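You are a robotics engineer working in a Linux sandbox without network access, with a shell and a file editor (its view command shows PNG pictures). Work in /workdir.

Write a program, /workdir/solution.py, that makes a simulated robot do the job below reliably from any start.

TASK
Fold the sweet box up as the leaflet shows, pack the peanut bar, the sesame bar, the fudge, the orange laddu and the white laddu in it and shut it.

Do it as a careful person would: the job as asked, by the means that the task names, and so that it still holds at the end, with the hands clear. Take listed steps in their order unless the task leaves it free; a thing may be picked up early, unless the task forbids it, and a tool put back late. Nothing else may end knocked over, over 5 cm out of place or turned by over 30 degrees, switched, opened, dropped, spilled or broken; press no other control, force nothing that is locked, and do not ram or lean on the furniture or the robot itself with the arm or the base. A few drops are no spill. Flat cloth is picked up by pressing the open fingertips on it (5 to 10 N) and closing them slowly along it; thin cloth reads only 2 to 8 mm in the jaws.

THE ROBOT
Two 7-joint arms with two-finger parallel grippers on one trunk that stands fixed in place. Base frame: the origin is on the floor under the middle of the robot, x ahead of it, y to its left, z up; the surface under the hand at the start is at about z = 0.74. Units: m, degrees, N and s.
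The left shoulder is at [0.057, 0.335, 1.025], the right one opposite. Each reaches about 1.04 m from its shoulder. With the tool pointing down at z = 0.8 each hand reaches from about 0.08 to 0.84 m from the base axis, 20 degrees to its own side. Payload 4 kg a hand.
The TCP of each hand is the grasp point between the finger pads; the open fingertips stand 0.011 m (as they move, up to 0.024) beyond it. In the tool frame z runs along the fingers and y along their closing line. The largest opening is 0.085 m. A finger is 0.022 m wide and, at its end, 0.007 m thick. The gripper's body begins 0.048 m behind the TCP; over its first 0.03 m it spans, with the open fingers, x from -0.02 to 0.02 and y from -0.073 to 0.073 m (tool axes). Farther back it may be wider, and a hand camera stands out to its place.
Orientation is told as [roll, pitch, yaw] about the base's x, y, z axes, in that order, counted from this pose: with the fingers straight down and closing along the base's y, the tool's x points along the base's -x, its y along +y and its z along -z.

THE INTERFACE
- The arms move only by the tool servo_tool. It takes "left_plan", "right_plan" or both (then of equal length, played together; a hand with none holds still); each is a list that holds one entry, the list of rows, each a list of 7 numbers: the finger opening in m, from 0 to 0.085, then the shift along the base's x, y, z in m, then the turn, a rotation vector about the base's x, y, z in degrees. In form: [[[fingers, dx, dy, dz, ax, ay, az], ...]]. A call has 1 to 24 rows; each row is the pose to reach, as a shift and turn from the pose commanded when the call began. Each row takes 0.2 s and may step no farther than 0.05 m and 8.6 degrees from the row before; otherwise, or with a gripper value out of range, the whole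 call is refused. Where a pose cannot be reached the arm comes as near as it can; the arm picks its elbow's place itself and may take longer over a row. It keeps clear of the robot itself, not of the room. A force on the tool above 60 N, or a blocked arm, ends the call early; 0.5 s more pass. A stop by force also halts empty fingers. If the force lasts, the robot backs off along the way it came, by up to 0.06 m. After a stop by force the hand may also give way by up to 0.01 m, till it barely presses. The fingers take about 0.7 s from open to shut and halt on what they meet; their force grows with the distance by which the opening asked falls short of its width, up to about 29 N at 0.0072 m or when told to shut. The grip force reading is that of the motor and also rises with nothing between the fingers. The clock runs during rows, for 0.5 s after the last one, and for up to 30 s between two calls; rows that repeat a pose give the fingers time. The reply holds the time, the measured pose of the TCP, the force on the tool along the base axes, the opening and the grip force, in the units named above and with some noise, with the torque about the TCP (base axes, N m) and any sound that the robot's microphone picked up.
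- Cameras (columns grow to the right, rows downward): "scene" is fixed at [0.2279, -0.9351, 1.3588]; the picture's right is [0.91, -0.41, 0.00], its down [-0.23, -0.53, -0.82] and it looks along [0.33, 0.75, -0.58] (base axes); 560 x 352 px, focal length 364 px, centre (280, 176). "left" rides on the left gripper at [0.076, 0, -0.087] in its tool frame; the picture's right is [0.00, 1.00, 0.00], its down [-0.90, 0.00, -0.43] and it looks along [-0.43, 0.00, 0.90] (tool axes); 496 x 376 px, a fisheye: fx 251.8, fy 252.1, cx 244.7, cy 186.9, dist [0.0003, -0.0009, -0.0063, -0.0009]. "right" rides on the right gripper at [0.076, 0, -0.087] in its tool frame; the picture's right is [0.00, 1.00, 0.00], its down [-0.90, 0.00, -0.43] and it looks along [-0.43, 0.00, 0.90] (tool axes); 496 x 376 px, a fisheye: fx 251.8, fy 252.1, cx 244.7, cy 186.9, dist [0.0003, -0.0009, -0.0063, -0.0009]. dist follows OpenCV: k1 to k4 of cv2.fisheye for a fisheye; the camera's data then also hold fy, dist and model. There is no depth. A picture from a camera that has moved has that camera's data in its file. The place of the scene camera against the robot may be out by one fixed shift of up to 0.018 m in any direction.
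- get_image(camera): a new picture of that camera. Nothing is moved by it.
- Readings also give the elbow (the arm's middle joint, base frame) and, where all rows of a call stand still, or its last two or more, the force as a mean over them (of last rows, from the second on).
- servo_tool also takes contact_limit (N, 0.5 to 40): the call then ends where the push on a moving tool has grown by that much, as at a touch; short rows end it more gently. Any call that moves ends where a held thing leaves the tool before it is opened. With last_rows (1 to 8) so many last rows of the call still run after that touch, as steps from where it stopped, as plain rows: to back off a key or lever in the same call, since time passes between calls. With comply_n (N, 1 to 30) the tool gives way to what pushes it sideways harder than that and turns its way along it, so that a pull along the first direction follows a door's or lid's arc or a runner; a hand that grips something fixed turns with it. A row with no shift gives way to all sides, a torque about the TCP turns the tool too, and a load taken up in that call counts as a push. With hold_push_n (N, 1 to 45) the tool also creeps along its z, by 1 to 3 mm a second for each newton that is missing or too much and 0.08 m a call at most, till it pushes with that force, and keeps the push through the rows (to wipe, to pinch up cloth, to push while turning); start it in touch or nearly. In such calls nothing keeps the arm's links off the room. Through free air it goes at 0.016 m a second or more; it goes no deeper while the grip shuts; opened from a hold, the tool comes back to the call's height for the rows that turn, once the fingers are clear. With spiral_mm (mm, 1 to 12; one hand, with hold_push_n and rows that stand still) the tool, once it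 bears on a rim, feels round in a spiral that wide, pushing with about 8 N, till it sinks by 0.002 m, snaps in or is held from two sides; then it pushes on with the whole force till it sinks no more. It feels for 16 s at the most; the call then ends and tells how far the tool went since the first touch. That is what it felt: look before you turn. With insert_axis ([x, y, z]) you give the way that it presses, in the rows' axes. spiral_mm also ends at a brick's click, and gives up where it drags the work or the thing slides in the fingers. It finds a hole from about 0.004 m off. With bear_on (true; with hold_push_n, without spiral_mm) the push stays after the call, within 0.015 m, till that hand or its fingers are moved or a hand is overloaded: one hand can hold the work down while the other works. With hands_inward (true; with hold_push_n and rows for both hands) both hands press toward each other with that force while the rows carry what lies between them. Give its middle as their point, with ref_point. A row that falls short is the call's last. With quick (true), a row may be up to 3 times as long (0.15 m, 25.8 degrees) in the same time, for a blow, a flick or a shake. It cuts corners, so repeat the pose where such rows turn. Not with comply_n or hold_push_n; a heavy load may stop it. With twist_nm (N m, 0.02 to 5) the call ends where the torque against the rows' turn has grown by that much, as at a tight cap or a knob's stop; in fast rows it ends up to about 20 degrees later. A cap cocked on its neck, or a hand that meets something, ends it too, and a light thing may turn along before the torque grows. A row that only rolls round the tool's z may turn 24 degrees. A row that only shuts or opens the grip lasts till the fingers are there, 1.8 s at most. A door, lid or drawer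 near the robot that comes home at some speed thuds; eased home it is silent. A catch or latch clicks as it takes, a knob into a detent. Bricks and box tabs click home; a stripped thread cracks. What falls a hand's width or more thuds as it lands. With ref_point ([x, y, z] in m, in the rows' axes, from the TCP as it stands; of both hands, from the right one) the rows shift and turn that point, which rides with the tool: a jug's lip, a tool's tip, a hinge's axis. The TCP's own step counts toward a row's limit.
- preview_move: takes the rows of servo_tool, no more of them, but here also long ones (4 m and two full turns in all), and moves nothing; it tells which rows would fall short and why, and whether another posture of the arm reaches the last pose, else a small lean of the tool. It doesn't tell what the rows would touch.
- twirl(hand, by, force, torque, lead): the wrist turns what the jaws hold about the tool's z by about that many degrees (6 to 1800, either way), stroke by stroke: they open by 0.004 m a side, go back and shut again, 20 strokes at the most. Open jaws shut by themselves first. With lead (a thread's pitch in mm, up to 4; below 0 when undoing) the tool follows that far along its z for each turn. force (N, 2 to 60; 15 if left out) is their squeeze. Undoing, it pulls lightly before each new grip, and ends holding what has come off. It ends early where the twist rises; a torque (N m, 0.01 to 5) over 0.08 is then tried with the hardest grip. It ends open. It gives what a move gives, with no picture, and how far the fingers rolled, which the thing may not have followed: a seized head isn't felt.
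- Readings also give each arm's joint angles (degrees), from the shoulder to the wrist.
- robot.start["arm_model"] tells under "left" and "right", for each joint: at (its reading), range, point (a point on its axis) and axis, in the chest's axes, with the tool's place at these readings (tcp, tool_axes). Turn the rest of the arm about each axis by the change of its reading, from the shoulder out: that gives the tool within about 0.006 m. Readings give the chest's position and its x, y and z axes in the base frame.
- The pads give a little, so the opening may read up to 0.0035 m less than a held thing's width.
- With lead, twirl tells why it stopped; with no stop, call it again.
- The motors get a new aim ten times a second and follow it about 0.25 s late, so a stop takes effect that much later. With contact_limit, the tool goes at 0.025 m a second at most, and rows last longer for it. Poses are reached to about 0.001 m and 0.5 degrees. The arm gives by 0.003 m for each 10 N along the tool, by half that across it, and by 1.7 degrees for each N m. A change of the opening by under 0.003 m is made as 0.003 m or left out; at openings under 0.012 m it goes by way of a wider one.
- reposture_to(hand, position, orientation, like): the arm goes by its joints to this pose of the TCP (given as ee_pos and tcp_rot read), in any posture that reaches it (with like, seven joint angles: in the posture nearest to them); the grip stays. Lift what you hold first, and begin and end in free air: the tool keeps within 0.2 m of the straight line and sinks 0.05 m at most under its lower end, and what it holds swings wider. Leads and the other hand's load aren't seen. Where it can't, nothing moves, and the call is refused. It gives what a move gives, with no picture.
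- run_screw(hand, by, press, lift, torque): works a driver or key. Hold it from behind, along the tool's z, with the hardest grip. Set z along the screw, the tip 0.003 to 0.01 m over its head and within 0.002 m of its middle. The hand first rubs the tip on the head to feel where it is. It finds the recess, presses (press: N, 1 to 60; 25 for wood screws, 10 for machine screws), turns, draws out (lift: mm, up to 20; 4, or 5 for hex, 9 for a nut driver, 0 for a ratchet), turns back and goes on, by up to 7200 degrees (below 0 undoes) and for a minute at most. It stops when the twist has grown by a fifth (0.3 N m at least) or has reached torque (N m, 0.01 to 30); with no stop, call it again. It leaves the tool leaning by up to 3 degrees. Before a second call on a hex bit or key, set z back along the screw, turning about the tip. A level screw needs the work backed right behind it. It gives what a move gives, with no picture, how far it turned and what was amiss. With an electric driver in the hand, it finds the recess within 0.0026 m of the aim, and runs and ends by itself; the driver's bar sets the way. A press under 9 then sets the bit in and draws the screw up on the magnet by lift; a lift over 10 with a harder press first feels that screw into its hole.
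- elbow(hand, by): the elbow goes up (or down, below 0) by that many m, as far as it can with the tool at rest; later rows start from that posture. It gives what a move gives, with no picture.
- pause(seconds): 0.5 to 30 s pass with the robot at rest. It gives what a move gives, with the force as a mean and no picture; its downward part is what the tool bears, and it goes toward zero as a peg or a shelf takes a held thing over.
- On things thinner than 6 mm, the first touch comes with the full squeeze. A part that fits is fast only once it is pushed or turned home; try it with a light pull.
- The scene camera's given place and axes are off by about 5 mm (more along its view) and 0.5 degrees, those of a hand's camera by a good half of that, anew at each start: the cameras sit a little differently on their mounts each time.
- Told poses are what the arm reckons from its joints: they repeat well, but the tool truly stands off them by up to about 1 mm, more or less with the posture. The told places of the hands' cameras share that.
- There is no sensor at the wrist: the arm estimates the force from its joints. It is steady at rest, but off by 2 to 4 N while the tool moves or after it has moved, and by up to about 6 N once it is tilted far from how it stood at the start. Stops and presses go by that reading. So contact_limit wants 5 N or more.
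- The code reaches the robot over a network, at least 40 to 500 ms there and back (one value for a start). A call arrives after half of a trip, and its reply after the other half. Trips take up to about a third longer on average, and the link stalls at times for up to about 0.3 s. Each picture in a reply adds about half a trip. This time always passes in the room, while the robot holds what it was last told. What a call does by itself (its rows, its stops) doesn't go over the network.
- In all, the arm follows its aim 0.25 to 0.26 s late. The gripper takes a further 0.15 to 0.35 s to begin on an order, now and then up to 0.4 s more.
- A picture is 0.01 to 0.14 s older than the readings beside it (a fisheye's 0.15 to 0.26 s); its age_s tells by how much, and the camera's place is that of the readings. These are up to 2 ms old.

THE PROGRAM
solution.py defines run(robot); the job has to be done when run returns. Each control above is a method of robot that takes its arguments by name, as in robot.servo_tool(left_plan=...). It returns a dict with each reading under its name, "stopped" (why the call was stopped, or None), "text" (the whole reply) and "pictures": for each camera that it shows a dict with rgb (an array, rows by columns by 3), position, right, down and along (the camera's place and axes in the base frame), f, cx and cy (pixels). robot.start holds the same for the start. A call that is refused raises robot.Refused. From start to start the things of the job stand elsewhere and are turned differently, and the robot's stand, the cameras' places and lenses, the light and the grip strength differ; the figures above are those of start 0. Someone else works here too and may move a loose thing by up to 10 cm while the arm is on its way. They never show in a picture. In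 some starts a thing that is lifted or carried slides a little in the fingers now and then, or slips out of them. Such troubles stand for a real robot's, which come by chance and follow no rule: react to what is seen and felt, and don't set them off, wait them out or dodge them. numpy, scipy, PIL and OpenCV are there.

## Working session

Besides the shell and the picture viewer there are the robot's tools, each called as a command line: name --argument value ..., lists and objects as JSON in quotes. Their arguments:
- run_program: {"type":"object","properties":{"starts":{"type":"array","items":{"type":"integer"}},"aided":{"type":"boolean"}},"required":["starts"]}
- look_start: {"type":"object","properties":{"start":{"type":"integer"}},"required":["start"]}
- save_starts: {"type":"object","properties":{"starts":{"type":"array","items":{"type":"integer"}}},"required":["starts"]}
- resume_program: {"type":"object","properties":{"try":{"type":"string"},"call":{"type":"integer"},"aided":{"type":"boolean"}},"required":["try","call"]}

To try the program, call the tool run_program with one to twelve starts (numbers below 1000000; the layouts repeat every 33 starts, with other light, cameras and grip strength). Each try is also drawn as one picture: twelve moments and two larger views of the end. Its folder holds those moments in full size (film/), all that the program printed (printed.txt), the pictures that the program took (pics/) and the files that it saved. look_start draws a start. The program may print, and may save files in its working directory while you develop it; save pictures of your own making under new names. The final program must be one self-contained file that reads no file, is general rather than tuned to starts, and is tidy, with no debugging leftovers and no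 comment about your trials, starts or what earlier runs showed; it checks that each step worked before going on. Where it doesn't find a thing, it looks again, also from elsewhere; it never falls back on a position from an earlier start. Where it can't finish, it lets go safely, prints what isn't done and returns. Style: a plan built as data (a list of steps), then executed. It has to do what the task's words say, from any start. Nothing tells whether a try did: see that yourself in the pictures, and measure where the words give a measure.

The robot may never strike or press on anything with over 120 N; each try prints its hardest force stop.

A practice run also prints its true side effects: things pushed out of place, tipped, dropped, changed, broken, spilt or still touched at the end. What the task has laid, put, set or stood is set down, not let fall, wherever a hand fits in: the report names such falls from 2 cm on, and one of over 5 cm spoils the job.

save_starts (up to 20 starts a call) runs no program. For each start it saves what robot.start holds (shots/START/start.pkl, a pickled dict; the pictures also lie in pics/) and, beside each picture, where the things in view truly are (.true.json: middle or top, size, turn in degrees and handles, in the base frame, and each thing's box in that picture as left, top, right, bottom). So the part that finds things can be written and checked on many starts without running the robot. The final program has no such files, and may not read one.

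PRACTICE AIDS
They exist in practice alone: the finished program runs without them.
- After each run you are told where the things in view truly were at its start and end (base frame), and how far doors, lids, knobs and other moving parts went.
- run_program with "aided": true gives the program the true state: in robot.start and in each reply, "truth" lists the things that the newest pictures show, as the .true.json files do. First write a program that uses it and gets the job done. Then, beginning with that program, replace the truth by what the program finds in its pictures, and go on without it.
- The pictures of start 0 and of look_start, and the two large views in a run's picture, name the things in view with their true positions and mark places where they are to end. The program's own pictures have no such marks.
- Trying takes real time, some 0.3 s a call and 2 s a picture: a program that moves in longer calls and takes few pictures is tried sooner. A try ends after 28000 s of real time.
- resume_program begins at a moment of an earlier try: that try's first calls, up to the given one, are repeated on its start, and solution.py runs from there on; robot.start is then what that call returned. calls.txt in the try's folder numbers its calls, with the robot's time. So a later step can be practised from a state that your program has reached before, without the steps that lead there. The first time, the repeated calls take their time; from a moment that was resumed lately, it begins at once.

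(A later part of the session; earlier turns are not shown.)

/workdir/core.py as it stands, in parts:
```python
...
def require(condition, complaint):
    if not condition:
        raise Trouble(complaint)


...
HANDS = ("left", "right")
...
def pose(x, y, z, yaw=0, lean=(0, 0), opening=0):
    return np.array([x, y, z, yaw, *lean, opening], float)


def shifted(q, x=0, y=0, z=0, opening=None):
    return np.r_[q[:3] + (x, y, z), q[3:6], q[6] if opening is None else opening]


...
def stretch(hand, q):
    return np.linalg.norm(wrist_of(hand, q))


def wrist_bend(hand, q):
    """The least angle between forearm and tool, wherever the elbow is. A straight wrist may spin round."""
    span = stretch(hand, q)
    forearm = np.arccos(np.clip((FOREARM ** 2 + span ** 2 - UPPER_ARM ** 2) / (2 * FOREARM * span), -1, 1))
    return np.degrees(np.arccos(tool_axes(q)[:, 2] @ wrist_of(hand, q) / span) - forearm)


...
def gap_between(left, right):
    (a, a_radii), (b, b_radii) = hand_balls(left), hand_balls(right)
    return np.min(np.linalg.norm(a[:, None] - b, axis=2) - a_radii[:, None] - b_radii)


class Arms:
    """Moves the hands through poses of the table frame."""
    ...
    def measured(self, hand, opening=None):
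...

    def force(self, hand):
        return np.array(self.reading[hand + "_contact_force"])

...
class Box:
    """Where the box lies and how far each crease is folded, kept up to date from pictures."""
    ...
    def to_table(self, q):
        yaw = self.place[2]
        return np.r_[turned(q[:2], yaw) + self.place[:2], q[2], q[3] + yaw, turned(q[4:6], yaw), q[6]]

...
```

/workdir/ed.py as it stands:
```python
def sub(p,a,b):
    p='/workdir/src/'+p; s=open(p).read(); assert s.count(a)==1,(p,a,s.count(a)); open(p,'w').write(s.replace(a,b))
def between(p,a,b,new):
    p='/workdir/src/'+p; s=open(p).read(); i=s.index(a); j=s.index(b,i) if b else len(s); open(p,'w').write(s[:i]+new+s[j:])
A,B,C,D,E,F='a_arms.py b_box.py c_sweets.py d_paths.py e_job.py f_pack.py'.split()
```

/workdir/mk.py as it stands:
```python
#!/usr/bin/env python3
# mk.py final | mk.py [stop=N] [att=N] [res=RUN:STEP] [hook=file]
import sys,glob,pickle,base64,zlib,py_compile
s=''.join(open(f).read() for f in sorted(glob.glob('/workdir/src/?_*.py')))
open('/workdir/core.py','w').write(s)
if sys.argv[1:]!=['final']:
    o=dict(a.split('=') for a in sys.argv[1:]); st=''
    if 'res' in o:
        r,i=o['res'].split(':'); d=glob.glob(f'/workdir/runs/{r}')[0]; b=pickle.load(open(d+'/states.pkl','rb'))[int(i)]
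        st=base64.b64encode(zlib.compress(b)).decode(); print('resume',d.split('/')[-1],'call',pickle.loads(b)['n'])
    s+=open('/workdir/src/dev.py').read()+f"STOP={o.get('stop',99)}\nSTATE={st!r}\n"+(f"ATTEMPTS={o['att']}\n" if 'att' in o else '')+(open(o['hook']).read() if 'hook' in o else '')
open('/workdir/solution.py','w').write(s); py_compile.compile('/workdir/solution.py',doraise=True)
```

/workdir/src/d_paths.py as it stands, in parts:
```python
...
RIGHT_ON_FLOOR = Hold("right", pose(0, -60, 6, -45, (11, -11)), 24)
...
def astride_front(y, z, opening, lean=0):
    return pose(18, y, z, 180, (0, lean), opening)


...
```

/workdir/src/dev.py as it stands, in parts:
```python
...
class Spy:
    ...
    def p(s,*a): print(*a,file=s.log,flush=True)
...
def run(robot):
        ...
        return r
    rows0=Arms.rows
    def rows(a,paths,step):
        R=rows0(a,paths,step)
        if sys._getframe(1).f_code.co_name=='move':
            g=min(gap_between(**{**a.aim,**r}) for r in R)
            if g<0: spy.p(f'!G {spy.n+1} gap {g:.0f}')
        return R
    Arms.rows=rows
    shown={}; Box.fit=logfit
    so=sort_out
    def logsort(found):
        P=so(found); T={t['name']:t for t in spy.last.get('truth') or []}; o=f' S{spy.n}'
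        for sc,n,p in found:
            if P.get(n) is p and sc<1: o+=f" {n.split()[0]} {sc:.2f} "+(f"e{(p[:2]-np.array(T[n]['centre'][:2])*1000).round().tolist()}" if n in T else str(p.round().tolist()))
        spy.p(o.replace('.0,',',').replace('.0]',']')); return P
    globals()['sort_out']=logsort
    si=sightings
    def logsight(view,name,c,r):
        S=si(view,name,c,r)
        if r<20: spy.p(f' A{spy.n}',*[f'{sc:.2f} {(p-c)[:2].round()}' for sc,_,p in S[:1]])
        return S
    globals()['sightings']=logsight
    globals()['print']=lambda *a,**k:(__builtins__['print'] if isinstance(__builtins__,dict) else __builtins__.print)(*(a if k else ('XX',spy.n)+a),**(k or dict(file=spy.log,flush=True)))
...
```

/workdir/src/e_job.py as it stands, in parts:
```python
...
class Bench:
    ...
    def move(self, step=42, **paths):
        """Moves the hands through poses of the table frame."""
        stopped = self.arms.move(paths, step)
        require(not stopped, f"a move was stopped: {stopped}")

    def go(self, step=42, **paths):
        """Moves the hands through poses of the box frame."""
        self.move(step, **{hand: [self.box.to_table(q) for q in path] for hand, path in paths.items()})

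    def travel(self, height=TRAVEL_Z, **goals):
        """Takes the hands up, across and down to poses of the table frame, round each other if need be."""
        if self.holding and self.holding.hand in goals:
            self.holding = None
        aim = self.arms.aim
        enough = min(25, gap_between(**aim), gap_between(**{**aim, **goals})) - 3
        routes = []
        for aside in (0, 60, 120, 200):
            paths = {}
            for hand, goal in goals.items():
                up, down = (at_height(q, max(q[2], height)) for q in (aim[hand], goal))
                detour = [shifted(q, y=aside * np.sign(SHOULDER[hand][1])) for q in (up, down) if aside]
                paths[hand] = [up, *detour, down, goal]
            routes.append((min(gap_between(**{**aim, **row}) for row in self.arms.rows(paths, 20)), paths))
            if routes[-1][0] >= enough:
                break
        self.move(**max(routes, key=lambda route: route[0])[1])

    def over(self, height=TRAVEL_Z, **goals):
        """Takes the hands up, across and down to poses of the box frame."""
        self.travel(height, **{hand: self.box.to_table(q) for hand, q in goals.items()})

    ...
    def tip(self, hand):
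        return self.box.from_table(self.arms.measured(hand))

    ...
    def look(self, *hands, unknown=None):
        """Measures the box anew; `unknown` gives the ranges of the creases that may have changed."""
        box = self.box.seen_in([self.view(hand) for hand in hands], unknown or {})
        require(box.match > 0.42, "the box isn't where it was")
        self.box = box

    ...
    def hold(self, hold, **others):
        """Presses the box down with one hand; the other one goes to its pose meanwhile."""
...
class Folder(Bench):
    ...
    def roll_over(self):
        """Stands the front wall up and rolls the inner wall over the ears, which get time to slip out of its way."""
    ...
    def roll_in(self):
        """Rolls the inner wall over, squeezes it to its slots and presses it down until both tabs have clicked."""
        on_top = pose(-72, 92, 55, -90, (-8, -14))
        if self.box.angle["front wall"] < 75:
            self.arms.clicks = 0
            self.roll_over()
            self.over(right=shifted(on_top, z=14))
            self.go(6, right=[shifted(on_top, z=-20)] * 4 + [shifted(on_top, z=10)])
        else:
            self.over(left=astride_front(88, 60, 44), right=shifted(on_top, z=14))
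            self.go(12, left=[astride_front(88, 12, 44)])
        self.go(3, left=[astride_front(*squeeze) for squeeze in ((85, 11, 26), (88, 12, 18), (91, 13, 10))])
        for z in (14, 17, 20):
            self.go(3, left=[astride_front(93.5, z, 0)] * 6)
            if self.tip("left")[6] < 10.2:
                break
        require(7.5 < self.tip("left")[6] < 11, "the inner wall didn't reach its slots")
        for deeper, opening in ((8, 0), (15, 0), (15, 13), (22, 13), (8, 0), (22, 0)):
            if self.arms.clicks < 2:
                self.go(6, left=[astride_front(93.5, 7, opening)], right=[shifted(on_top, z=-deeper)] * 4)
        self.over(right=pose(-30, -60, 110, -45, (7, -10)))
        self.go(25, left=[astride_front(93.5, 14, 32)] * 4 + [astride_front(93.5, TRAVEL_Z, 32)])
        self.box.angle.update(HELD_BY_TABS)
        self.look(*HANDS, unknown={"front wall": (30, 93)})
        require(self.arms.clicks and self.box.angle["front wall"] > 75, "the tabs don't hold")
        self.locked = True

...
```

```bash
cd /workdir && for s in 25 8 11 28; do ./st 064_start$s 9 | cut -c1-170; done
```

```text
== 9 roll the inner wall in (call 100, t 143)
V107 0.79 at [ 585.1 -182.8 0. ] err [0.3 2. 0. ] fbe=-44/-33
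108 roll_over:6 L0,129,78 w62.8 g1 fl(-3 3 4) fr(-3 0 27) *fw82 *wt7 *nfe87 *ffe88
109 roll_over:8 L0,86,51 w63.2 g3 fl(-1 0 8) fr(-3 0 28) *fw92 *wt56 *iw18 *ns81 *nfe106 *ffe104
110 roll_over:9 L0,89,26 w14.8 g11 fl(-2 3 6) fr(-3 0 27) *fw89 *wt67 *iw101 *ns88 *nfe90 *fs88 *ffe90
111 roll_in:8 L-1,91,12 w9.6 g2 fl(-3 -1 0) fr(-3 0 28) *wt62 *iw117
112 roll_in:10 L-1,92,12 w9.2 g27 fl(-2 -5 0) fr(-3 0 28)
113 roll_in:15 L-1,92,12 w9.2 g28 fl(-8 1 12) fr(-2 0 27)
114 roll_in:16 fl(-5 -1 12) R-70,86,73
115 roll_in:19 fl(-5 -1 10) R-68,87,57 fr(-4 -3 20)
116 roll_in:19 fl(-4 -1 10) R-68,87,57 fr(-6 -4 29)
117 roll_in:19 fl(-4 0 9) R-68,87,56 fr(-6 -5 36) *wt66 *iw114
118 roll_in:19 fl(-2 -1 7) R-67,87,55 fr(-7 -6 41) *wt78 *iw103 *box2,-1,-0
119 roll_in:20 fl(-3 0 7) R-31,-60,110
120 roll_in:21 L0,94,90
V122 0.75 at [ 587.2 -180.9 -0.2] err [ 0. 1.3 -0.2] fw=91/90 ns=90/89 nfe=89/90 fs=89/89 ffe=89/90
XX 122 roll the inner wall in: the tabs don't hold
124 let_go:5 L-3,92,161 R-24,-75,178
125 find_box:4 L-68,130,169 fl(0 3 0) R-67,-171,169
V127 0.87 at [ 586.5 -181.8 0.1] err [-0.6 0.5 0.2] ffe=72 fbe=-33
V127 0.87 at [ 586.5 -181.8 0.1] err [-0.6 0.4 0.1] ffe=87
132 roll_in:7 L-1,89,13 fr(-1 0 23)
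133 roll_in:8 L-1,92,12 fl(-1 3 0) fr(-2 0 24) *wt75
134 roll_in:10 L-1,93,14 w9.2 g31 fr(-1 0 24) *iw106
135 roll_in:15 L-1,93,14 w9.2 g31 fl(-7 4 16) fr(-1 0 23)
136 roll_in:16 fl(-5 3 16) R-68,86,73
137 roll_in:19 fl(-6 4 15) R-67,82,51 fr(-2 -5 10)
138 roll_in:19 fl(-5 4 15) R-67,83,51 fr(-4 -7 19)
139 roll_in:19 fl(-4 4 16) R-67,83,51 fr(-6 -8 28)
140 roll_in:19 fl(-4 4 15) R-67,84,51 fr(-8 -10 35) *wt79 *iw101
141 roll_in:20 fl(-5 3 14) R-30,-60,110
142 roll_in:21 L0,94,90 *box2,2,-0
V144 0.81 at [ 588.1 -179.7 -0.3] err [-0.1 0.3 -0.3]
XX 144 roll the inner wall in: the tabs don't hold
146 let_go:5 L-3,92,159 R-22,-75,178
147 find_box:4 L-67,130,169 R-67,-171,169
V149 0.86 at [ 587.9 -180.1 0.1] err [-0.2 -0.1 0.1]
V149 0.86 at [ 587.9 -180.1 0.1] err [-0.2 -0.1 0.1]
154 roll_in:7 L0,88,12 fr(0 0 23)
155 roll_in:8 L-1,93,12 w10.4 g1 fr(0 0 23) *wt75
156 roll_in:10 L-1,93,13 w9.2 g31 fr(0 0 23) *iw105
157 roll_in:15 L-1,93,13 w9.2 g30 fl(-8 4 14) fr(1 0 22)
158 roll_in:16 fl(-2 1 13) R-69,86,73 *box4,-1,-0
159 roll_in:19 fl(-3 2 13) R-68,83,51 fr(-1 -4 7)
160 roll_in:19 fl(-3 2 12) R-68,83,51 fr(-3 -6 16)
161 roll_in:19 fl(-1 2 11) R-68,84,51 fr(-5 -7 24)
162 roll_in:19 fl(-1 2 10) R-68,84,51 fr(-6 -7 31) *wt78 *iw102
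163 roll_in:20 fl(-1 2 11) R-31,-60,111
164 roll_in:21 L0,94,90 *box3,2,-0
V166 0.81 at [ 591.1 -177.2 -0.3] err [-0.1 1.2 -0.2]
XX 166 roll the inner wall in: the tabs don't hold
168 let_go:5 L-4,91,160 R-25,-76,180
169 find_box:4 L-69,130,169 R-67,-171,169
V171 0.83 at [ 591.1 -178.7 -0.1] err [-0. -0.4 -0.1]
V171 0.83 at [ 591.1 -178.7 -0.1] err [-0. -0.4 -0.1]
176 roll_in:7 L-1,89,11 fl(2 1 3) fr(-2 0 26)
177 roll_in:8 L0,93,11 w10.4 g3 fl(1 3 -2) fr(-2 -1 26) *wt75
178 roll_in:10 L-1,93,13 w9.2 g23 fl(1 -1 -3) fr(-3 0 26) *iw106
179 roll_in:15 L-1,93,13 w9.2 g23 fl(-5 3 14) fr(-2 0 25)
180 roll_in:16 fl(-5 2 14) R-70,86,73
181 roll_in:19 fl(-4 3 14) R-68,83,51 fr(0 -4 10)
182 roll_in:19 fl(-4 3 13) R-68,83,51 fr(-3 -6 19)
183 roll_in:19 fl(-4 3 13) R-68,84,51 fr(-5 -7 26)
184 roll_in:19 fl(-2 3 12) R-67,84,50 fr(-6 -8 33) *wt81 *iw100
!! 184 heard: click, click
185 roll_in:20 fl(-2 2 12) R-30,-60,110
186 roll_in:21 L-1,94,90
V188 0.74 at [ 592.7 -175.1 -0.5] err [ 0.3 1.7 -0.1]
== 9 roll the inner wall in (call 112, t 165)
V118 0.81 at [ 563.4 -189.9 0.2] err [0.6 2.5 0.1] fbe=4/-35
119 roll_over:6 L-1,129,76 fr(1 1 22) *fw84 *wt5 *nfe88 *ffe88
120 roll_over:8 L0,85,51 w62.6 g2 fl(0 -1 6) fr(2 1 21) *fw92 *wt56 *iw18 *ns81 *nfe106 *ffe102
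121 roll_over:9 L0,87,29 w17.5 g24 fl(0 0 9) fr(2 1 21) *fw89 *wt96 *iw63 *ns90 *nfe90 *fs90 *ffe90
122 roll_in:8 L-1,87,13 w17.5 g17 fl(1 -5 -3) fr(1 1 22) *wt78 *iw90
123 roll_in:10 L-1,91,13 w9.1 g24 fl(0 -5 -2) fr(1 1 22) *wt71 *iw109
124 roll_in:15 L-1,91,13 w9.1 g24 fl(-6 1 16) fr(2 1 21)
125 roll_in:16 fl(-6 1 15) R-69,85,73 *wt74 *iw106
126 roll_in:19 fl(-6 2 15) R-67,81,51 fr(0 -6 10) *wt77
127 roll_in:19 fl(-6 2 15) R-67,82,51 fr(-2 -7 20) *wt80 *iw100
!! 127 heard: click, click
128 roll_in:20 fl(-5 1 15) R-30,-61,110
129 roll_in:21 L0,94,90 fl(1 -1 -3) *box-1,0,-0
V131 0.78 at [ 563.3 -188.4 -0.3] err [ 0.7 1.6 -0.1] fw=90/90 ns=90/90 nfe=89/90 fs=90/89 ffe=89/90
== 9 roll the inner wall in (call 106, t 158)
V113 0.70 at [ 530.2 -214.6 -0.2] err [0.6 0.6 0.1] nbe=3/-38 ffe=72/77 fbe=2/-37
114 roll_over:6 L0,129,76 fr(0 -1 24) *fw85 *wt5 *iw4 *nfe88 *ffe89
115 roll_over:8 L0,86,51 w62.7 g2 fl(1 1 6) fr(-1 -1 26) *fw92 *wt57 *iw16 *ns81 *nfe107 *ffe102
116 roll_over:9 L1,87,32 w21.6 g13 fl(-3 2 14) fr(-1 -1 26) *fw89 *wt51 *iw99 *ns86 *nfe90 *fs86 *ffe90
117 roll_in:8 L0,90,12 w15.9 g14 fr(-1 -1 26) *wt56 *iw114
118 roll_in:10 L-1,93,12 w9.3 g15 fl(0 -3 -4) fr(-1 -1 26) *wt59 *iw120
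119 roll_in:15 L0,93,12 w9.3 g15 fl(-6 2 13) fr(0 -1 26)
120 roll_in:16 fl(-5 1 13) R-70,86,73
121 roll_in:19 fl(-4 1 12) R-69,87,57 fr(-4 -2 21) *wt62
122 roll_in:19 fl(-2 0 9) R-69,87,55 fr(-5 -1 28) *wt80 *iw100 *ns89 *fs89
!! 122 heard: click, click
123 roll_in:20 fl(-3 1 10) R-30,-59,111
124 roll_in:21 L0,93,89
V126 0.59 at [ 530.9 -212.8 -0.5] err [-0.5 1.8 -0.2] fw=91/90 ns=90/89 nfe=89/90 nbe=3/-38 ffe=89/90
V126 0.65 at [ 530.6 -213.1 -0.4] err [-0.8 1.5 -0.1] nbe=4/-38
== 9 roll the inner wall in (call 101, t 164)
V108 0.77 at [ 531.8 -178.3 -0.3] err [ 1. 1.3 -0.1] nfe=80/67 ffe=69/75 fbe=-47/-36
109 roll_over:6 L1,130,76 fl(-1 3 3) fr(-1 -1 28) *fw85 *wt5 *nfe88 *ffe88
110 roll_over:8 L2,86,51 w63.6 g3 fl(-1 1 8) fr(-1 0 28) *fw92 *wt57 *iw17 *ns82 *nfe105 *ffe103
111 roll_over:9 L2,88,30 w17.5 g24 fl(-2 2 10) fr(0 -1 27) *fw89 *wt97 *iw62 *ns90 *nfe90 *fs90 *ffe90
112 roll_in:8 L1,87,15 w19.6 g21 fl(3 -5 1) fr(-1 -1 28) *wt84 *iw81
113 roll_in:10 L1,92,15 w9.2 g16 fl(0 -3 3) fr(-1 0 28) *wt71 *iw109
114 roll_in:15 L1,92,14 w9.6 g18 fl(-6 2 20) fr(0 0 27) *wt78 *iw102
115 roll_in:16 fl(-6 2 21) R-69,87,73
!! 115 heard: click, click
116 roll_in:20 fl(-6 2 21) R-30,-60,110
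117 roll_in:21 L1,94,90 *iw99
V119 0.77 at [ 531.4 -177.4 -0.3] err [ 0.6 0.8 -0.3] fw=90/90 ns=90/90 nfe=89/90 fs=89/89 ffe=89/90 fbe=-47/-35
```

```bash
cd /workdir && for s in 3 13; do ./st 064_start$s 9 | cut -c1-170 | head -19; done
```

```text
== 9 roll the inner wall in (call 110, t 156)
V116 0.65 at [ 530. -216. 0.4] err [-0.6 -0.4 0.1] nbe=5/-38 fbe=5/-36
117 roll_over:6 L0,130,76 fr(0 1 23) *fw85 *wt5 *nfe88 *ffe89
118 roll_over:8 L0,86,50 w62.4 g2 fl(1 2 7) fr(1 1 23) *fw92 *wt58 *iw16 *ns82 *nfe106 *ffe104
119 roll_over:9 L0,88,29 w19.7 g7 fl(0 3 11) fr(1 1 22) *iw99 *ns87 *nfe91 *fs87 *ffe91
120 roll_in:8 L1,92,13 w11.1 g4 fl(3 1 2) fr(0 1 23) *iw118
121 roll_in:10 L1,93,13 w9.2 g22 fl(4 -2 2) fr(0 1 23)
122 roll_in:15 L1,93,13 w9.2 g22 fl(-2 5 18) fr(0 1 22)
123 roll_in:16 fl(0 3 17) R-69,87,73
124 roll_in:19 fl(0 3 16) R-68,86,55 fr(-3 -3 17) *wt61
125 roll_in:19 R-69,82,52 *wt68 *iw112
!! 125 stopped in row 2 (right hand): the force on the tool passed its limit at 60 N (the readings are from after the stop); the commanded pose is now
XX 125 roll the inner wall in: a move was stopped: stopped in row 2 (right hand): the force on the tool passed its limit at 60 N (the readings are fro
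127 let_go:5 L2,93,82 w25.9 g2 R-84,83,119 *fw88 *wt53 *iw104 *box-1,11,-3
128 find_box:4 L-57,186,159 R-71,-198,163 *fw50 *wt36 *iw70 *nfe83 *ffe81 *box-9,60,-1
129 find_box:4 L-66,130,168 R-68,-169,168
V131 0.36 at [ 519.3 -199.6 -0.1] err [ -1.4 -43.9 0.2] fw=0/50 nfe=0/83 nbe=1/-38 ffe=0/81
V131 0.38 at [ 517.8 -198.5 0.2] err [ -2.8 -42.8 0.5] fw=3/50 ns=87/84 nfe=3/83 nbe=1/-38 fs=80 ffe=0/81
V131 0.78 at [ 520.3 -155.6 -0.2] err [-0.3 0.1 0.1] fw=51/50 nfe=42/83 nbe=28/-38 ffe=39/81 fbe=-35
== 9 roll the inner wall in (call 128, t 197)
V135 0.69 at [ 547.5 -182.5 0.2] err [ 0.7 -0.3 0.2] nfe=80/67 nbe=5/-38 fbe=9/-34
136 roll_over:6 L-1,129,77 fl(0 6 4) fr(-1 -1 26) *fw86 *wt5 *nfe88 *ffe89
137 roll_over:8 L0,86,51 w63.5 g3 fl(0 3 10) fr(-1 -1 26) *fw92 *wt58 *iw16 *ns81 *nfe107 *ffe106
138 roll_over:9 L0,88,31 w19.2 g7 fl(-2 4 15) fr(-1 -1 26) *fw90 *wt51 *iw105 *ns86 *nfe90 *fs86 *ffe90
139 roll_in:8 L-1,92,12 w10.9 g6 fr(-1 -1 26) *wt56 *iw121
140 roll_in:10 L-1,93,12 w9.3 g35 fl(-1 -3 -1) fr(-1 -1 26)
141 roll_in:15 L-1,93,12 w9.3 g35 fl(-5 2 16) fr(0 -1 26)
142 roll_in:16 fl(-2 0 15) R-69,79,90 fr(-3 0 2) *wt60
!! 142 right hand out of reach, approached as far as the arm can: row 16 (row 16: the arm would meet the other arm; short by 0.007 m and 0.0 degrees)
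XX 142 roll the inner wall in: a move was stopped: out of reach
144 let_go:5 L1,92,82 w25.7 g2 R-85,79,158 *wt48 *iw108 *box2,11,-0
145 find_box:4 L-59,186,160 R-71,-199,167 *fw50 *wt33 *iw70 *ns84 *nfe82 *ffe80 *box-12,66,-0
146 find_box:4 L-67,130,168 R-68,-170,169 fr(-2 -4 0)
V148 0.30 at [ 535. -176.4 -0. ] err [ -0.2 -60.2 -0. ] fw=0/50 nfe=0/82 nbe=-2/-38 ffe=1/80 fbe=2
V148 0.32 at [ 533.5 -174.9 0.2] err [ -1.7 -58.7 0.2] fw=13/50 ns=87/84 nfe=0/82 nbe=-2/-38 ffe=0/80
V148 0.75 at [ 536.2 -115.9 -0.2] err [ 1. 0.4 -0.2] fw=49/50 nfe=75/82 nbe=96/-38 ffe=42/80 fbe=-34
149 lay_straight:3 L0,60,90 R0,-231,90 *fs82
V151 0.70 at [ 535.2 -115.7 -0.1] err [-0. 0.7 0.1] nfe=90/82 ffe=87/80
```

```bash
cd /workdir && cat > t_gap.py <<'E'
from core import *
import pickle
from fk import chain,dist
from scipy.optimize import least_squares
for xl in (0,10,18):
  for xr,yaw,lean in ((-66,0,(-13,0)),(-58,0,(-13,0)),(-62,0,(-13,-10)),(-62,0,(-10,-12)),(-64,0,(-8,-12)),(-64,-20,(-8,-12)),(-72,-90,(-8,-14))):
    L=pose(xl,93.5,14,180); R=pose(xr,90,55,yaw,lean)
    o=[]
    for bx,by in ((478,-185),(548,-185),(585,-215)):
        b=Box(np.array([bx,by,0.])); r=b.to_table(R); o.append((round(stretch('right',r)),round(wrist_bend('right',r))))
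    print(xl,xr,yaw,lean,round(gap_between(L,R)),round(gap_between(L,shifted(R,z=20))),o)
E
python3 t_gap.py
```

```text
0 -66 0 (-13, 0) 6 6 [(376, 20), (430, 25), (446, 26)]
0 -58 0 (-13, 0) -2 -2 [(381, 21), (436, 26), (452, 27)]
0 -62 0 (-13, -10) 4 5 [(345, 10), (404, 16), (425, 19)]
0 -62 0 (-10, -12) 0 0 [(354, 12), (414, 20), (437, 23)]
0 -64 0 (-8, -12) -2 -2 [(362, 16), (423, 23), (446, 26)]
0 -64 -20 (-8, -12) -2 -2 [(362, 16), (423, 23), (446, 26)]
0 -72 -90 (-8, -14) -15 -10 [(349, 13), (411, 20), (435, 24)]
10 -66 0 (-13, 0) 16 16 [(376, 20), (430, 25), (446, 26)]
10 -58 0 (-13, 0) 8 8 [(381, 21), (436, 26), (452, 27)]
10 -62 0 (-13, -10) 14 15 [(345, 10), (404, 16), (425, 19)]
10 -62 0 (-10, -12) 9 10 [(354, 12), (414, 20), (437, 23)]
10 -64 0 (-8, -12) 8 7 [(362, 16), (423, 23), (446, 26)]
10 -64 -20 (-8, -12) 8 7 [(362, 16), (423, 23), (446, 26)]
10 -72 -90 (-8, -14) -6 -3 [(349, 13), (411, 20), (435, 24)]
18 -66 0 (-13, 0) 24 24 [(376, 20), (430, 25), (446, 26)]
18 -58 0 (-13, 0) 16 16 [(381, 21), (436, 26), (452, 27)]
18 -62 0 (-13, -10) 22 23 [(345, 10), (404, 16), (425, 19)]
18 -62 0 (-10, -12) 17 17 [(354, 12), (414, 20), (437, 23)]
18 -64 0 (-8, -12) 15 15 [(362, 16), (423, 23), (446, 26)]
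18 -64 -20 (-8, -12) 15 15 [(362, 16), (423, 23), (446, 26)]
18 -72 -90 (-8, -14) 1 4 [(349, 13), (411, 20), (435, 24)]
```

```bash
cd /workdir && ls runs/066_start13 && grep -n -E "^ *(138|139|140|141)\b" runs/066_start13/calls.txt | cut -c1-400; grep -E "^(138|139|140|141|142|143|144) " runs/066_start13/joints.txt; ./st 065_start13 9 | head -22 | cut -c1-150
```

```text
calls.txt
film
film.png
joints.txt
log.txt
out.pkl
pics
printed.txt
solution.py
states.pkl
138:138 221.0 s servo_tool
139:139 222.4 s servo_tool
140:140 226.9 s servo_tool
141:141 227.8 s servo_tool
138 roll_over l [46, 61, 18, 57, -22, 62, -27] [564, -101, 15, 180, 0, 5]
139 roll_over l [48, 63, 20, 52, -20, 67, -30] [565, -96, 16, 180, 0, 0] r [-23, 63, -50, 83, 36, 62, 103] [547, -243, 5, -46, 10, -11]
140 roll_in r [0, 36, -34, 113, 28, 24, 40] [475, -90, 73, -90, -9, -14]
141 roll_in l [47, 64, 20, 51, -20, 68, -31] [568, -92, 11, 180, 0, 0] r [-1, 36, -35, 112, 27, 25, 40] [475, -90, 73, -90, -9, -14]
142 roll_in r [0, 36, -34, 113, 28, 23, 40] [473, -90, 66, -90, -9, -14]
143 roll_in l [47, 64, 20, 51, -20, 69, -31] [568, -88, 11, 181, 1, -1]
144 roll_in l [47, 64, 20, 51, -19, 69, -31] [568, -86, 12, 181, 1, -1]
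== 9 roll the inner wall in (call 128, t 198)
V135 0.69 at [ 547.8 -182.5 0.2] err [ 1. -0.3 0.2] fw=39/37 ns=76/73 nfe=80 nbe=5/-38 fs=82/82 ffe=69/75 fbe=9/-34
136 roll_over:8 L23,129,77 fl(-1 6 4) fr(0 0 24) *fw86 *wt5 *iw4 *nfe88 *ffe89
137 roll_over:10 L24,85,51 w63.2 g2 fl(-1 3 9) fr(0 0 24) *fw92 *wt59 *iw14 *ns82 *nfe108 *ffe107
138 roll_over:12 L24,87,27 w27.9 g1 fl(2 1 4) fr(0 0 24) *fw88 *wt52 *iw99 *ns87 *nfe89 *fs87 *ffe89
139 roll_in:6 fl(0 1 5) R-7,-61,17 *iw108
!! 139 stopped in row 1 (left hand): the held thing left the tool; the commanded pose is now the measured one
140 roll_in:6 L24,89,23 w18.3 g3 fl(0 0 4) R-58,81,90
!! 140 right hand out of reach, approached as far as the arm can: row 15 (row 15: the arm would meet the other arm; short by 0.007 m and 0.0 degrees)
XX 140 roll the inner wall in: a move was stopped: out of reach
142 let_go:8 L24,88,24 w34.1 g1 fl(0 0 6) *wt47 *iw100
143 let_go:8 fl(0 0 6) R-58,81,90
144 let_go:9 L24,89,93 w34.4 g2 fl(0 3 2) R-74,81,159 *fw85 *wt42 *iw92 *bw3 *box0,14,0
145 find_box:4 L-55,184,160 R-70,-199,168 *fw50 *wt29 *iw63 *ns84 *nfe82 *ffe80 *box-10,62,0
146 find_box:4 L-67,130,168 fl(-1 2 4) R-68,-169,170
V148 0.38 at [ 538.7 -167. 0.4] err [ 1. -46.7 -0.1] fw=19/50 ns=84/84 nfe=0/82 nbe=-1/-38 ffe=0/80 fbe=2
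V148 0.37 at [ 537.7 -166.1 0.5] err [ -0. -45.8 0.1] fw=21/50 nfe=0/82 nbe=-1/-38 ffe=0/80
V148 0.76 at [ 538.7 -119.5 0.3] err [ 1. 0.8 -0.1] fw=52/50 nfe=45/82 nbe=34/-38 ffe=39/80 fbe=-34
149 lay_straight:3 L0,60,90 fl(-2 2 3) R0,-230,90 *bw0 *fs82
V151 0.70 at [ 538. -119.7 0.4] err [0.4 0.7 0.1] nfe=82/82 nbe=96 ffe=79/80
V151 0.70 at [ 538. -119.7 0.4] err [0.4 0.7 0.1]
152 lay_straight:9 L0,60,11 R0,-230,11
```

```bash
cd /workdir && python3 - <<'E'
from ed import *
between(E,'        on_top = pose(-72, 92','        self.over(right=pose(-30, -60, 110','''        if self.box.angle["front wall"] < 75:
            self.arms.clicks = 0
            self.roll_over()
        else:
            self.hold(RIGHT_ON_FLOOR, left=astride_front(88, 70, 44))
            self.look(*HANDS)
            self.go(12, left=[astride_front(88, 12, 44)])
        self.go(3, left=[astride_front(*squeeze) for squeeze in ((85, 11, 26), (88, 12, 18), (91, 13, 10))])
        for z in (14, 17, 20):
            self.go(3, left=[astride_front(93.5, z, 0)] * 6)
            if self.tip("left")[6] < 10.2:
                break
        require(7.5 < self.tip("left")[6] < 11, "the inner wall didn't reach its slots")
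        on_top = pose(-62, 90.5, 56, 0, (-12, -7))
        self.over(75, right=shifted(on_top, z=14))
        for deeper, opening in ((7, 0), (13, 7), (19, 7), (7, 0), (21, 8), (21, 13), (21, 0)):
            if self.arms.clicks < 2:
                self.go(5, left=[astride_front(93.5, 8, opening)], right=[shifted(on_top, z=-deeper)] * 5)
''')
sub(E,'''        self.move(**max(routes, key=lambda route: route[0])[1])
''','''        self.move(**max(routes, key=lambda route: route[0])[1])
        for hand, goal in goals.items():
            if self.arms.correct_aim(hand):
                self.move(**{hand: [goal]})
''')
sub(A,'''    def force(self, hand):''','''    def correct_aim(self, hand):
        """Takes up, in free air, an error that a stop under load has left. Returns whether there was one."""
        here = self.measured(hand, self.aim[hand][6])
        if np.linalg.norm((here - self.aim[hand])[:3]) > 2.2:
            self.aim[hand] = here
        return self.aim[hand] is here

    def force(self, hand):''')
sub('dev.py','''    Arms.rows=rows
''','''    Arms.rows=rows
    ca=Arms.correct_aim
    def correct(a,hand):
        e=(a.measured(hand,a.aim[hand][6])-a.aim[hand]); r=ca(a,hand)
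        if r: spy.p(f'!A {spy.n}',hand,e.round(1))
        return r
    Arms.correct_aim=correct
''')
E
./mk.py res=064_start13:9 stop=10
```

```text
resume 064_start13 call 128
```

resume_program --try "064_start13" --call 128 --aided true

```text
start 13: the program ran to its end; ended at 243 s after 21 calls; force stops 0; side effects: none; picture: runs/067_start13/film.png
truly, at the start (base frame, m): sweet box middle [0.7, -0.206, 0.741], turned 159.0 degrees; peanut bar middle [0.737, 0.055, 0.75], turned 90.0 degrees; sweet box inside top [0.7, -0.207, 0.743], turned 159.0 degrees; sesame bar middle [0.658, 0.149, 0.75], turned -75.0 degrees; fudge middle [0.598, 0.008, 0.751], turned -83.0 degrees; orange laddu middle [0.742, 0.242, 0.756], turned -30.0 degrees; white laddu middle [0.516, -0.055, 0.756], turned 72.0 degrees; sweet box right back ear middle [0.548, -0.279, 0.741], turned to 0.0 degrees (shut 90.0, open 0.0); sweet box right side middle [0.59, -0.165, 0.741], turned to 0.0 degrees (shut 90.0, open 0.0); sweet box right lid wing middle [0.515, -0.396, 0.741], turned to 0.0 degrees (shut 90.0, open 0.0); sweet box back wall middle [0.657, -0.32, 0.741], turned to -0.0 degrees (shut 90.0, open 0.0); sweet box lid middle [0.616, -0.43, 0.741], turned to 0.0 degrees (shut 90.0, open 0.0); sweet box right front ear middle [0.634, -0.05, 0.741], turned to -0.0 degrees (shut 90.0, open 0.0); sweet box front wall middle [0.743, -0.091, 0.741], turned to -0.0 degrees (shut 90.0, open 0.0); sweet box left back ear middle [0.767, -0.361, 0.741], turned to 0.0 degrees (shut 90.0, open 0.0); sweet box lid flap middle [0.577, -0.535, 0.741], turned to 0.0 degrees (shut 90.0, open 0.0)
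truly, at the end (base frame, m): sweet box middle [0.546, -0.182, 0.742], turned 180.0 degrees; peanut bar middle [0.737, 0.055, 0.75], turned 90.0 degrees; sweet box inside top [0.546, -0.183, 0.743], turned 180.0 degrees; sesame bar middle [0.658, 0.149, 0.75], turned -75.0 degrees; fudge middle [0.542, 0.103, 0.751], turned -115.0 degrees; orange laddu middle [0.742, 0.242, 0.756], turned -30.0 degrees; white laddu middle [0.522, 0.174, 0.756], turned 83.0 degrees; sweet box wall top middle [0.546, -0.088, 0.793], turned to 80.1 degrees (shut 90.0, open 0.0); sweet box inner wall middle [0.546, -0.092, 0.769], turned to 99.0 degrees (shut 90.0, open 0.0); sweet box front wall middle [0.546, -0.085, 0.767], turned to 89.5 degrees (shut 90.0, open 0.0); sweet box right front ear middle [0.483, -0.088, 0.768], turned to 89.6 degrees (shut 90.0, open 0.0); sweet box right side middle [0.454, -0.182, 0.767], turned to 88.8 degrees (shut 90.0, open 0.0); sweet box left side middle [0.638, -0.182, 0.767], turned to 88.8 degrees (shut 90.0, open 0.0); sweet box right back ear middle [0.436, -0.297, 0.767], turned to -37.8 degrees (shut 90.0, open 0.0); sweet box back wall middle [0.546, -0.304, 0.741], turned to -0.0 degrees (shut 90.0, open 0.0); sweet box left back ear middle [0.654, -0.299, 0.767], turned to -33.9 degrees (shut 90.0, open 0.0)
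truly, parts that move: sweet box right back ear turns from 90 (shut) to 0 (open) degrees: 0 at the start, -37.8 to 0 on the way, -37.8 at the end; sweet box right side turns from 90 (shut) to 0 (open) degrees: 0 at the start, 0 to 88.8 on the way, 88.8 at the end; sweet box right lid wing turns from 90 (shut) to 0 (open) degrees: 0 at the start, 0 to 0 on the way, 0 at the end; sweet box back wall turns from 90 (shut) to 0 (open) degrees: -0 at the start, -0.9 to -0 on the way, -0 at the end; sweet box lid turns from 90 (shut) to 0 (open) degrees: 0 at the start, 0 to 0 on the way, 0 at the end; sweet box right front ear turns from 90 (shut) to 0 (open) degrees: -0 at the start, -0 to 107.3 on the way, 89.6 at the end; sweet box front wall turns from 90 (shut) to 0 (open) degrees: -0 at the start, -0 to 92.3 on the way, 89.5 at the end; sweet box left back ear turns from 90 (shut) to 0 (open) degrees: 0 at the start, -34.1 to 0 on the way, -33.9 at the end
```

```bash
cd /workdir && ./st 067_start13 9 | cut -c1-170; ./lg 64 22 -q | cut -c1-170 | head -60
```

```text
== 9 roll the inner wall in (call 128, t 198)
V135 0.69 at [ 547.8 -182.4 0.2] err [ 1. -0.2 0.2] fw=38/37 ns=76/73 nfe=80 nbe=5/-38 fs=82/82 ffe=69/75 fbe=9/-34
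136 roll_over:9 L17,129,76 fl(0 5 2) fr(-2 0 26) *fw86 *wt5 *iw4 *nfe88 *ffe89
137 roll_over:11 L18,86,51 w63.2 g2 fl(0 3 9) fr(-1 0 26) *fw92 *wt58 *iw15 *ns81 *nfe107 *ffe106
138 roll_over:13 L16,81,15 w33.2 g2 fr(0 2 5) *fw88 *wt52 *iw97 *ns86 *nfe89 *fs86 *ffe89
!! 138 stopped in row 17 (left hand): the held thing left the tool; the commanded pose is now the measured one
139 roll_over:13 L17,86,14 w24.5 g4 R-1,-61,5 fr(-3 0 27) *iw107
140 roll_in:9 L20,92,13 w10.9 g8 fl(3 2 4) fr(-2 0 27) *wt56 *iw121
141 roll_in:11 L19,93,13 w9.3 g30 fl(4 0 2) fr(-2 0 27) *wt58
142 roll_in:16 fl(1 2 3) R-62,91,70
143 roll_in:19 L19,93,13 w9.3 g30 fl(-1 4 10) R-61,91,58 fr(-5 -4 24)
144 roll_in:19 L19,94,12 w9.3 g10 fl(0 3 8) R-60,90,55 fr(-6 -5 29) *wt74 *iw106
145 roll_in:19 L20,94,11 w9.6 g11 fl(1 3 7) R-60,90,54 fr(-8 -7 39) *wt81 *iw99
!! 145 heard: click, click
146 roll_in:20 fl(1 2 8) R-30,-60,110
147 roll_in:21 L18,93,89
V149 0.79 at [ 545.5 -179.9 -0.1] err [-0.3 1.9 -0.1] fw=92/90 ns=91/89 nfe=89/90 nbe=5/-38 fs=90/89 ffe=89 fbe=9/-34
03/11:59
## 064_start3
[9]!! 125 stopped in row 2 (right hand): the force on the tool passed its limit at 60 N (the readings are from after the stop); the commanded pose is now the measured one
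[9]XX 125 roll the inner wall in: a move was stopped: stopped in row 2 (right hand): the force on the tool passed its limit at 60 N (the readings are from after the stop)
[9]XX 154 roll the inner wall in: the inner wall didn't reach its slots
[9]XX 172 roll the inner wall in: the inner wall didn't reach its slots
[9]XX 200 roll the inner wall in: the inner wall didn't reach its slots
[9]XX FAILED
## 064_start8
[5]!! 61 stopped in row 3 (right hand): the held thing left the tool; the commanded pose is now the measured one
[17]XX 253 pack the peanut bar: the peanut bar hasn't arrived
[18]!! 288 stopped in row 6 (left hand): the held thing left the tool; the commanded pose is now the measured one
[18]!! 290 stopped in row 3 (left hand): the force on the tool changed by as much as was asked; the commanded pose now lies on the row's line, as far along as the tool go
[22]XX 344 shut the lid: the box isn't where it was
[22]XX 363 shut the lid: the box isn't where it was
[22]XX 379 shut the lid: the box isn't where it was
[22]!G 389 gap -40
[22]!J 389 left 46 84 -35 3 34 93 -46
[22]!! 389 left hand out of reach, approached as far as the arm can: row 16 (row 16: joint 4 at its end (1 is at the shoulder); short by 0.012 m and 0.0 degrees)
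[22]XX 389 shut the lid: a move was stopped: out of reach
[22]!G 391 gap -1
[22]!J 391 left 48 81 -30 1 30 97 -49
[22]!! 391 left hand out of reach, approached as far as the arm can: row 7 (row 7: joint 4 at its end (1 is at the shoulder); short by 0.014 m and 0.0 degrees)
[22]XX FAILED
## 064_start13
[3]!J 44 left 24 52 -20 98 -13 2 45
[9]!! 142 right hand out of reach, approached as far as the arm can: row 16 (row 16: the arm would meet the other arm; short by 0.007 m and 0.0 degrees)
[9]XX 142 roll the inner wall in: a move was stopped: out of reach
[9]XX 171 roll the inner wall in: the inner wall didn't reach its slots
[9]XX 189 roll the inner wall in: the inner wall didn't reach its slots
[9]XX 217 roll the inner wall in: the inner wall didn't reach its slots
[9]XX FAILED
## 064_start28
[0]!! reposture [-27.8, 33.9, -64.7, 84.9, 30.8, 80.6, 141.9] None
[18]!J 251 left 14 49 0 89 9 8 -12
[18]!J 256 left 15 48 1 90 9 7 -11
[18]!! 276 stopped in row 4 (left hand): the held thing left the tool; the commanded pose is now the measured one
[18]XX 280 pack the sesame bar: the sesame bar hasn't arrived
[18]!! 302 stopped in row 3 (left hand): the held thing left the tool; the commanded pose is now the measured one
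[22]XX 357 shut the lid: the box isn't where it was
[22]XX 365 shut the lid: the box isn't where it was
[22]!G 375 gap -34
[22]!! 375 left hand out of reach, approached as far as the arm can: row 16 (row 16: the arm would meet the other arm; short by 0.01 m and 0.0 degrees)
[22]XX 375 shut the lid: a move was stopped: out of reach
[22]!G 377 gap -23
[22]!J 377 left 51 78 7 2 -7 100 -51
[22]!J 387 right -51 65 23 17 -38 117 49
[22]!! 387 right hand out of reach, approached as far as the arm can: row 6 (row 6: joint 6 at its end (1 is at the shoulder); short by 0.009 m and 2.0 degrees)
[22]XX 387 shut the lid: a move was stopped: out of reach
[22]!J 389 right -54 65 8 15 -25 117 46
[22]!! 389 right hand out of reach, approached as far as the arm can: row 4 (row 4: joint 6 at its end (1 is at the shoulder); short by 0.01 m and 0.0 degrees)
[22]XX FAILED
## 064_start11
[17]!! 243 stopped in row 3 (left hand): the held thing left the tool; the commanded pose is now the measured one
[19]XX 266 pack the fudge: the fudge has been moved
[22]XX 324 shut the lid: the box isn't where it was
[22]XX 343 shut the lid: the box isn't where it was
[22]!G 353 gap -41
[22]!J 353 left 50 84 -17 2 16 92 -50
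[22]!! 353 left hand out of reach, approached as far as the arm can: row 17 (row 17: joint 4 at its end (1 is at the shoulder); short by 0.017 m and 0.0 degrees)
```

```bash
cd /workdir; ./st 064_start8 17 | cut -c1-190; ./st 064_start8 18 | cut -c1-190 | tail -14;  ./st 064_start28 18 | cut -c1-190
```

```text
== 17 pack the peanut bar (call 240, t 357)
241 pack:2 L-35,56,86 R0,-277,230 *box-4,4,0
V243 0.81 at [ 551.8 -129.6 -0.8] err [ 2.1 0.3 -0.1]
244 find_again:7 L-31,340,90
S245 peanut 0.89 e[0, 0]
246 carry:4 L0,331,44
A247 0.90 [1. 1.]
248 carry:6 L0,332,8
249 close_on:3 L0,331,8 w39.9 g1
250 carry:11 L30,-36,42 *bw26
251 carry:14 L30,-36,11
252 carry:17 L30,-36,90
A253
XX 253 pack the peanut bar: the peanut bar hasn't arrived
255 let_go:5 L30,-21,158 R1,-282,301
256 find_box:4 L-69,129,169 fl(-3 -1 0) R-65,-170,169
V258 0.93 at [ 551.4 -129.3 -0.6] err [ 1.4 0.4 -0. ]
V258 0.93 at [ 551.4 -129.3 -0.6] err [ 1.4 0.4 -0. ]
259 pack:2 L-35,56,85 R0,-277,230
V261 0.79 at [ 551.5 -129.7 -0.6] err [1.8 0.2 0. ]
262 find_again:7 L7,-13,90
S263
264 find_sweets:5 L-43,320,219 fl(-3 -2 -2)
S265 peanut 0.95 e[0, 2] fudge 0.93 e[1, 2] orange 0.94 e[0, 3] white 0.98 e[0, 2]
266 find_sweets:5 L148,321,218
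S267 peanut 0.95 e[0, 2] fudge 0.93 e[1, 2] orange 0.94 e[0, 3] sesame 0.96 e[1, 1] white 0.98 e[0, 1]
268 find_again:7 L-25,350,90
S269 peanut 0.89 e[0, 0]
270 carry:4 L8,340,44
A271 0.90 [-1.  1.]
272 carry:6 L7,341,8
273 close_on:3 L8,341,8 w39.5 g1
274 carry:11 L30,-37,42
275 carry:14 L30,-36,12
276 carry:17 L30,-36,90
A277 0.89 [0. 1.]
281 find_again:7 L270,318,80
S282 sesame 0.93 e[-1, 0]
283 carry:4 L295,313,50
A284 0.92 [0. 2.]
285 carry:6 L295,313,14
286 close_on:3 L294,312,14 w40.3 g3 fl(-1 0 -3)
287 carry:11 L82,85,78
288 carry:11 L26,24,78
!! 288 stopped in row 6 (left hand): the held thing left the tool; the commanded pose is now the measured one
289 carry:11 L-30,-35,43 R0,-277,230
290 carry:14 L-30,-36,25
!! 290 stopped in row 3 (left hand): the force on the tool changed by as much as was asked; the commanded pose now lies on the row's line, as far alon
291 carry:17 L-30,-36,90
A292 0.89 [0. 5.]
== 18 pack the sesame bar (call 241, t 385)
242 pack:2 L-35,57,86 R0,-277,230
V244 0.80 at [ 519.8 -158.9 -0.5] err [ 2.5 0. -0.5]
245 find_again:7 L346,327,79 fl(-1 -1 4)
S246 sesame 0.93 e[1, 0]
247 find_again:7 L346,326,80 fl(-1 0 4)
S248 sesame 0.93 e[0, 0]
249 nudge:17 L366,296,38 fl(0 -2 3)
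250 nudge:18 L366,297,26 fl(1 -2 5)
!J 251 left 14 49 0 89 9 8 -12
251 nudge:19 L238,322,56 fl(0 -1 3)
252 find_again:7 L345,327,78 fl(0 -2 3) fr(3 -2 -1)
S253 sesame 0.94 e[1, 0]
254 nudge:17 L360,298,38 fl(0 -2 4)
255 nudge:18 L360,298,26 fl(-1 -1 6)
!J 256 left 15 48 1 90 9 7 -11
256 nudge:19 L233,323,56 fl(-2 -3 3)
257 find_again:7 L339,328,79
S258 sesame 0.92 e[1, 0]
259 nudge:17 L345,299,36 fl(1 0 3)
260 nudge:18 L344,300,23 fl(-1 -1 5)
261 nudge:19 L217,325,54 fl(0 -2 3)
262 find_again:7 L327,329,79 fl(-1 -1 3)
S263 sesame 0.89 e[55, 20]
264 find_again:7 L298,325,79 fl(0 0 3)
S265
266 find_sweets:5 L-10,349,219 fl(-2 -1 5)
S267 sesame 0.94 e[0, -1] fudge 0.94 e[1, 0] orange 0.94 e[0, 0] white 0.99 e[0, 1]
268 find_sweets:5 L180,350,218 fl(-2 -1 3) fr(3 1 -1)
S269 fudge 0.94 e[1, 0] orange 0.94 [611, 351, 0] white 0.99 e[0, 1] sesame 0.96 e[1, 0]
270 find_again:7 L239,307,91 fl(-1 0 4)
S271 sesame 0.91 e[0, 0]
272 carry:4 L270,299,45
A273 0.93 [-1.  1.]
274 carry:6 L270,299,9 fl(-3 0 3)
275 close_on:3 L270,300,10 w40.0 g6 fl(-1 -2 4)
276 carry:11 L265,305,51
!! 276 stopped in row 4 (left hand): the held thing left the tool; the commanded pose is now the measured one
277 carry:11 L166,386,36 fl(-1 0 3) R0,-278,230
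278 carry:14 L167,386,6
279 carry:17 L167,386,90
A280
XX 280 pack the sesame bar: the sesame bar hasn't arrived
282 let_go:5 L166,386,160 R0,-277,300
283 find_box:4 L-69,129,168 fl(-1 -1 4) R-66,-171,169
V285 0.93 at [ 518.5 -158.9 -0.2] err [ 1.5 -0.3 -0.2]
V285 0.94 at [ 518.5 -158.8 -0.2] err [ 1.5 -0.1 -0.2]
286 pack:2 L-36,56,85 fl(1 0 5) R0,-277,230
V288 0.81 at [ 519.4 -158.6 -0.4] err [ 2.1 0.3 -0.5]
289 find_again:7 L135,391,90
S290
291 find_sweets:5 L-9,348,219 fl(-1 -2 4)
S292 sesame 0.95 e[0, 0] fudge 0.94 e[1, 0] orange 0.94 e[0, 0] white 0.99 e[0, 1]
293 find_sweets:5 L181,350,218 fl(0 -1 4)
S294 fudge 0.94 e[1, 0] orange 0.94 e[0, 0] white 0.99 e[0, 1] sesame 0.96 e[2, 0]
295 find_again:7 L243,306,89
S296 sesame 0.90 e[0, 1]
297 carry:4 L272,300,44
A298 0.92 [ 0. -2.]
299 carry:6 L272,300,8
300 close_on:3 L273,300,10 w40.4 g4
301 carry:11 L-29,-37,40
302 carry:14 L-30,-36,11 fl(0 -3 4)
!! 302 stopped in row 3 (left hand): the held thing left the tool; the commanded pose is now the measured one
303 carry:14 L-30,-36,10 fl(0 -3 4) R-1,-277,230
304 carry:17 L-30,-36,90
A305 0.89 [0. 0.]
```

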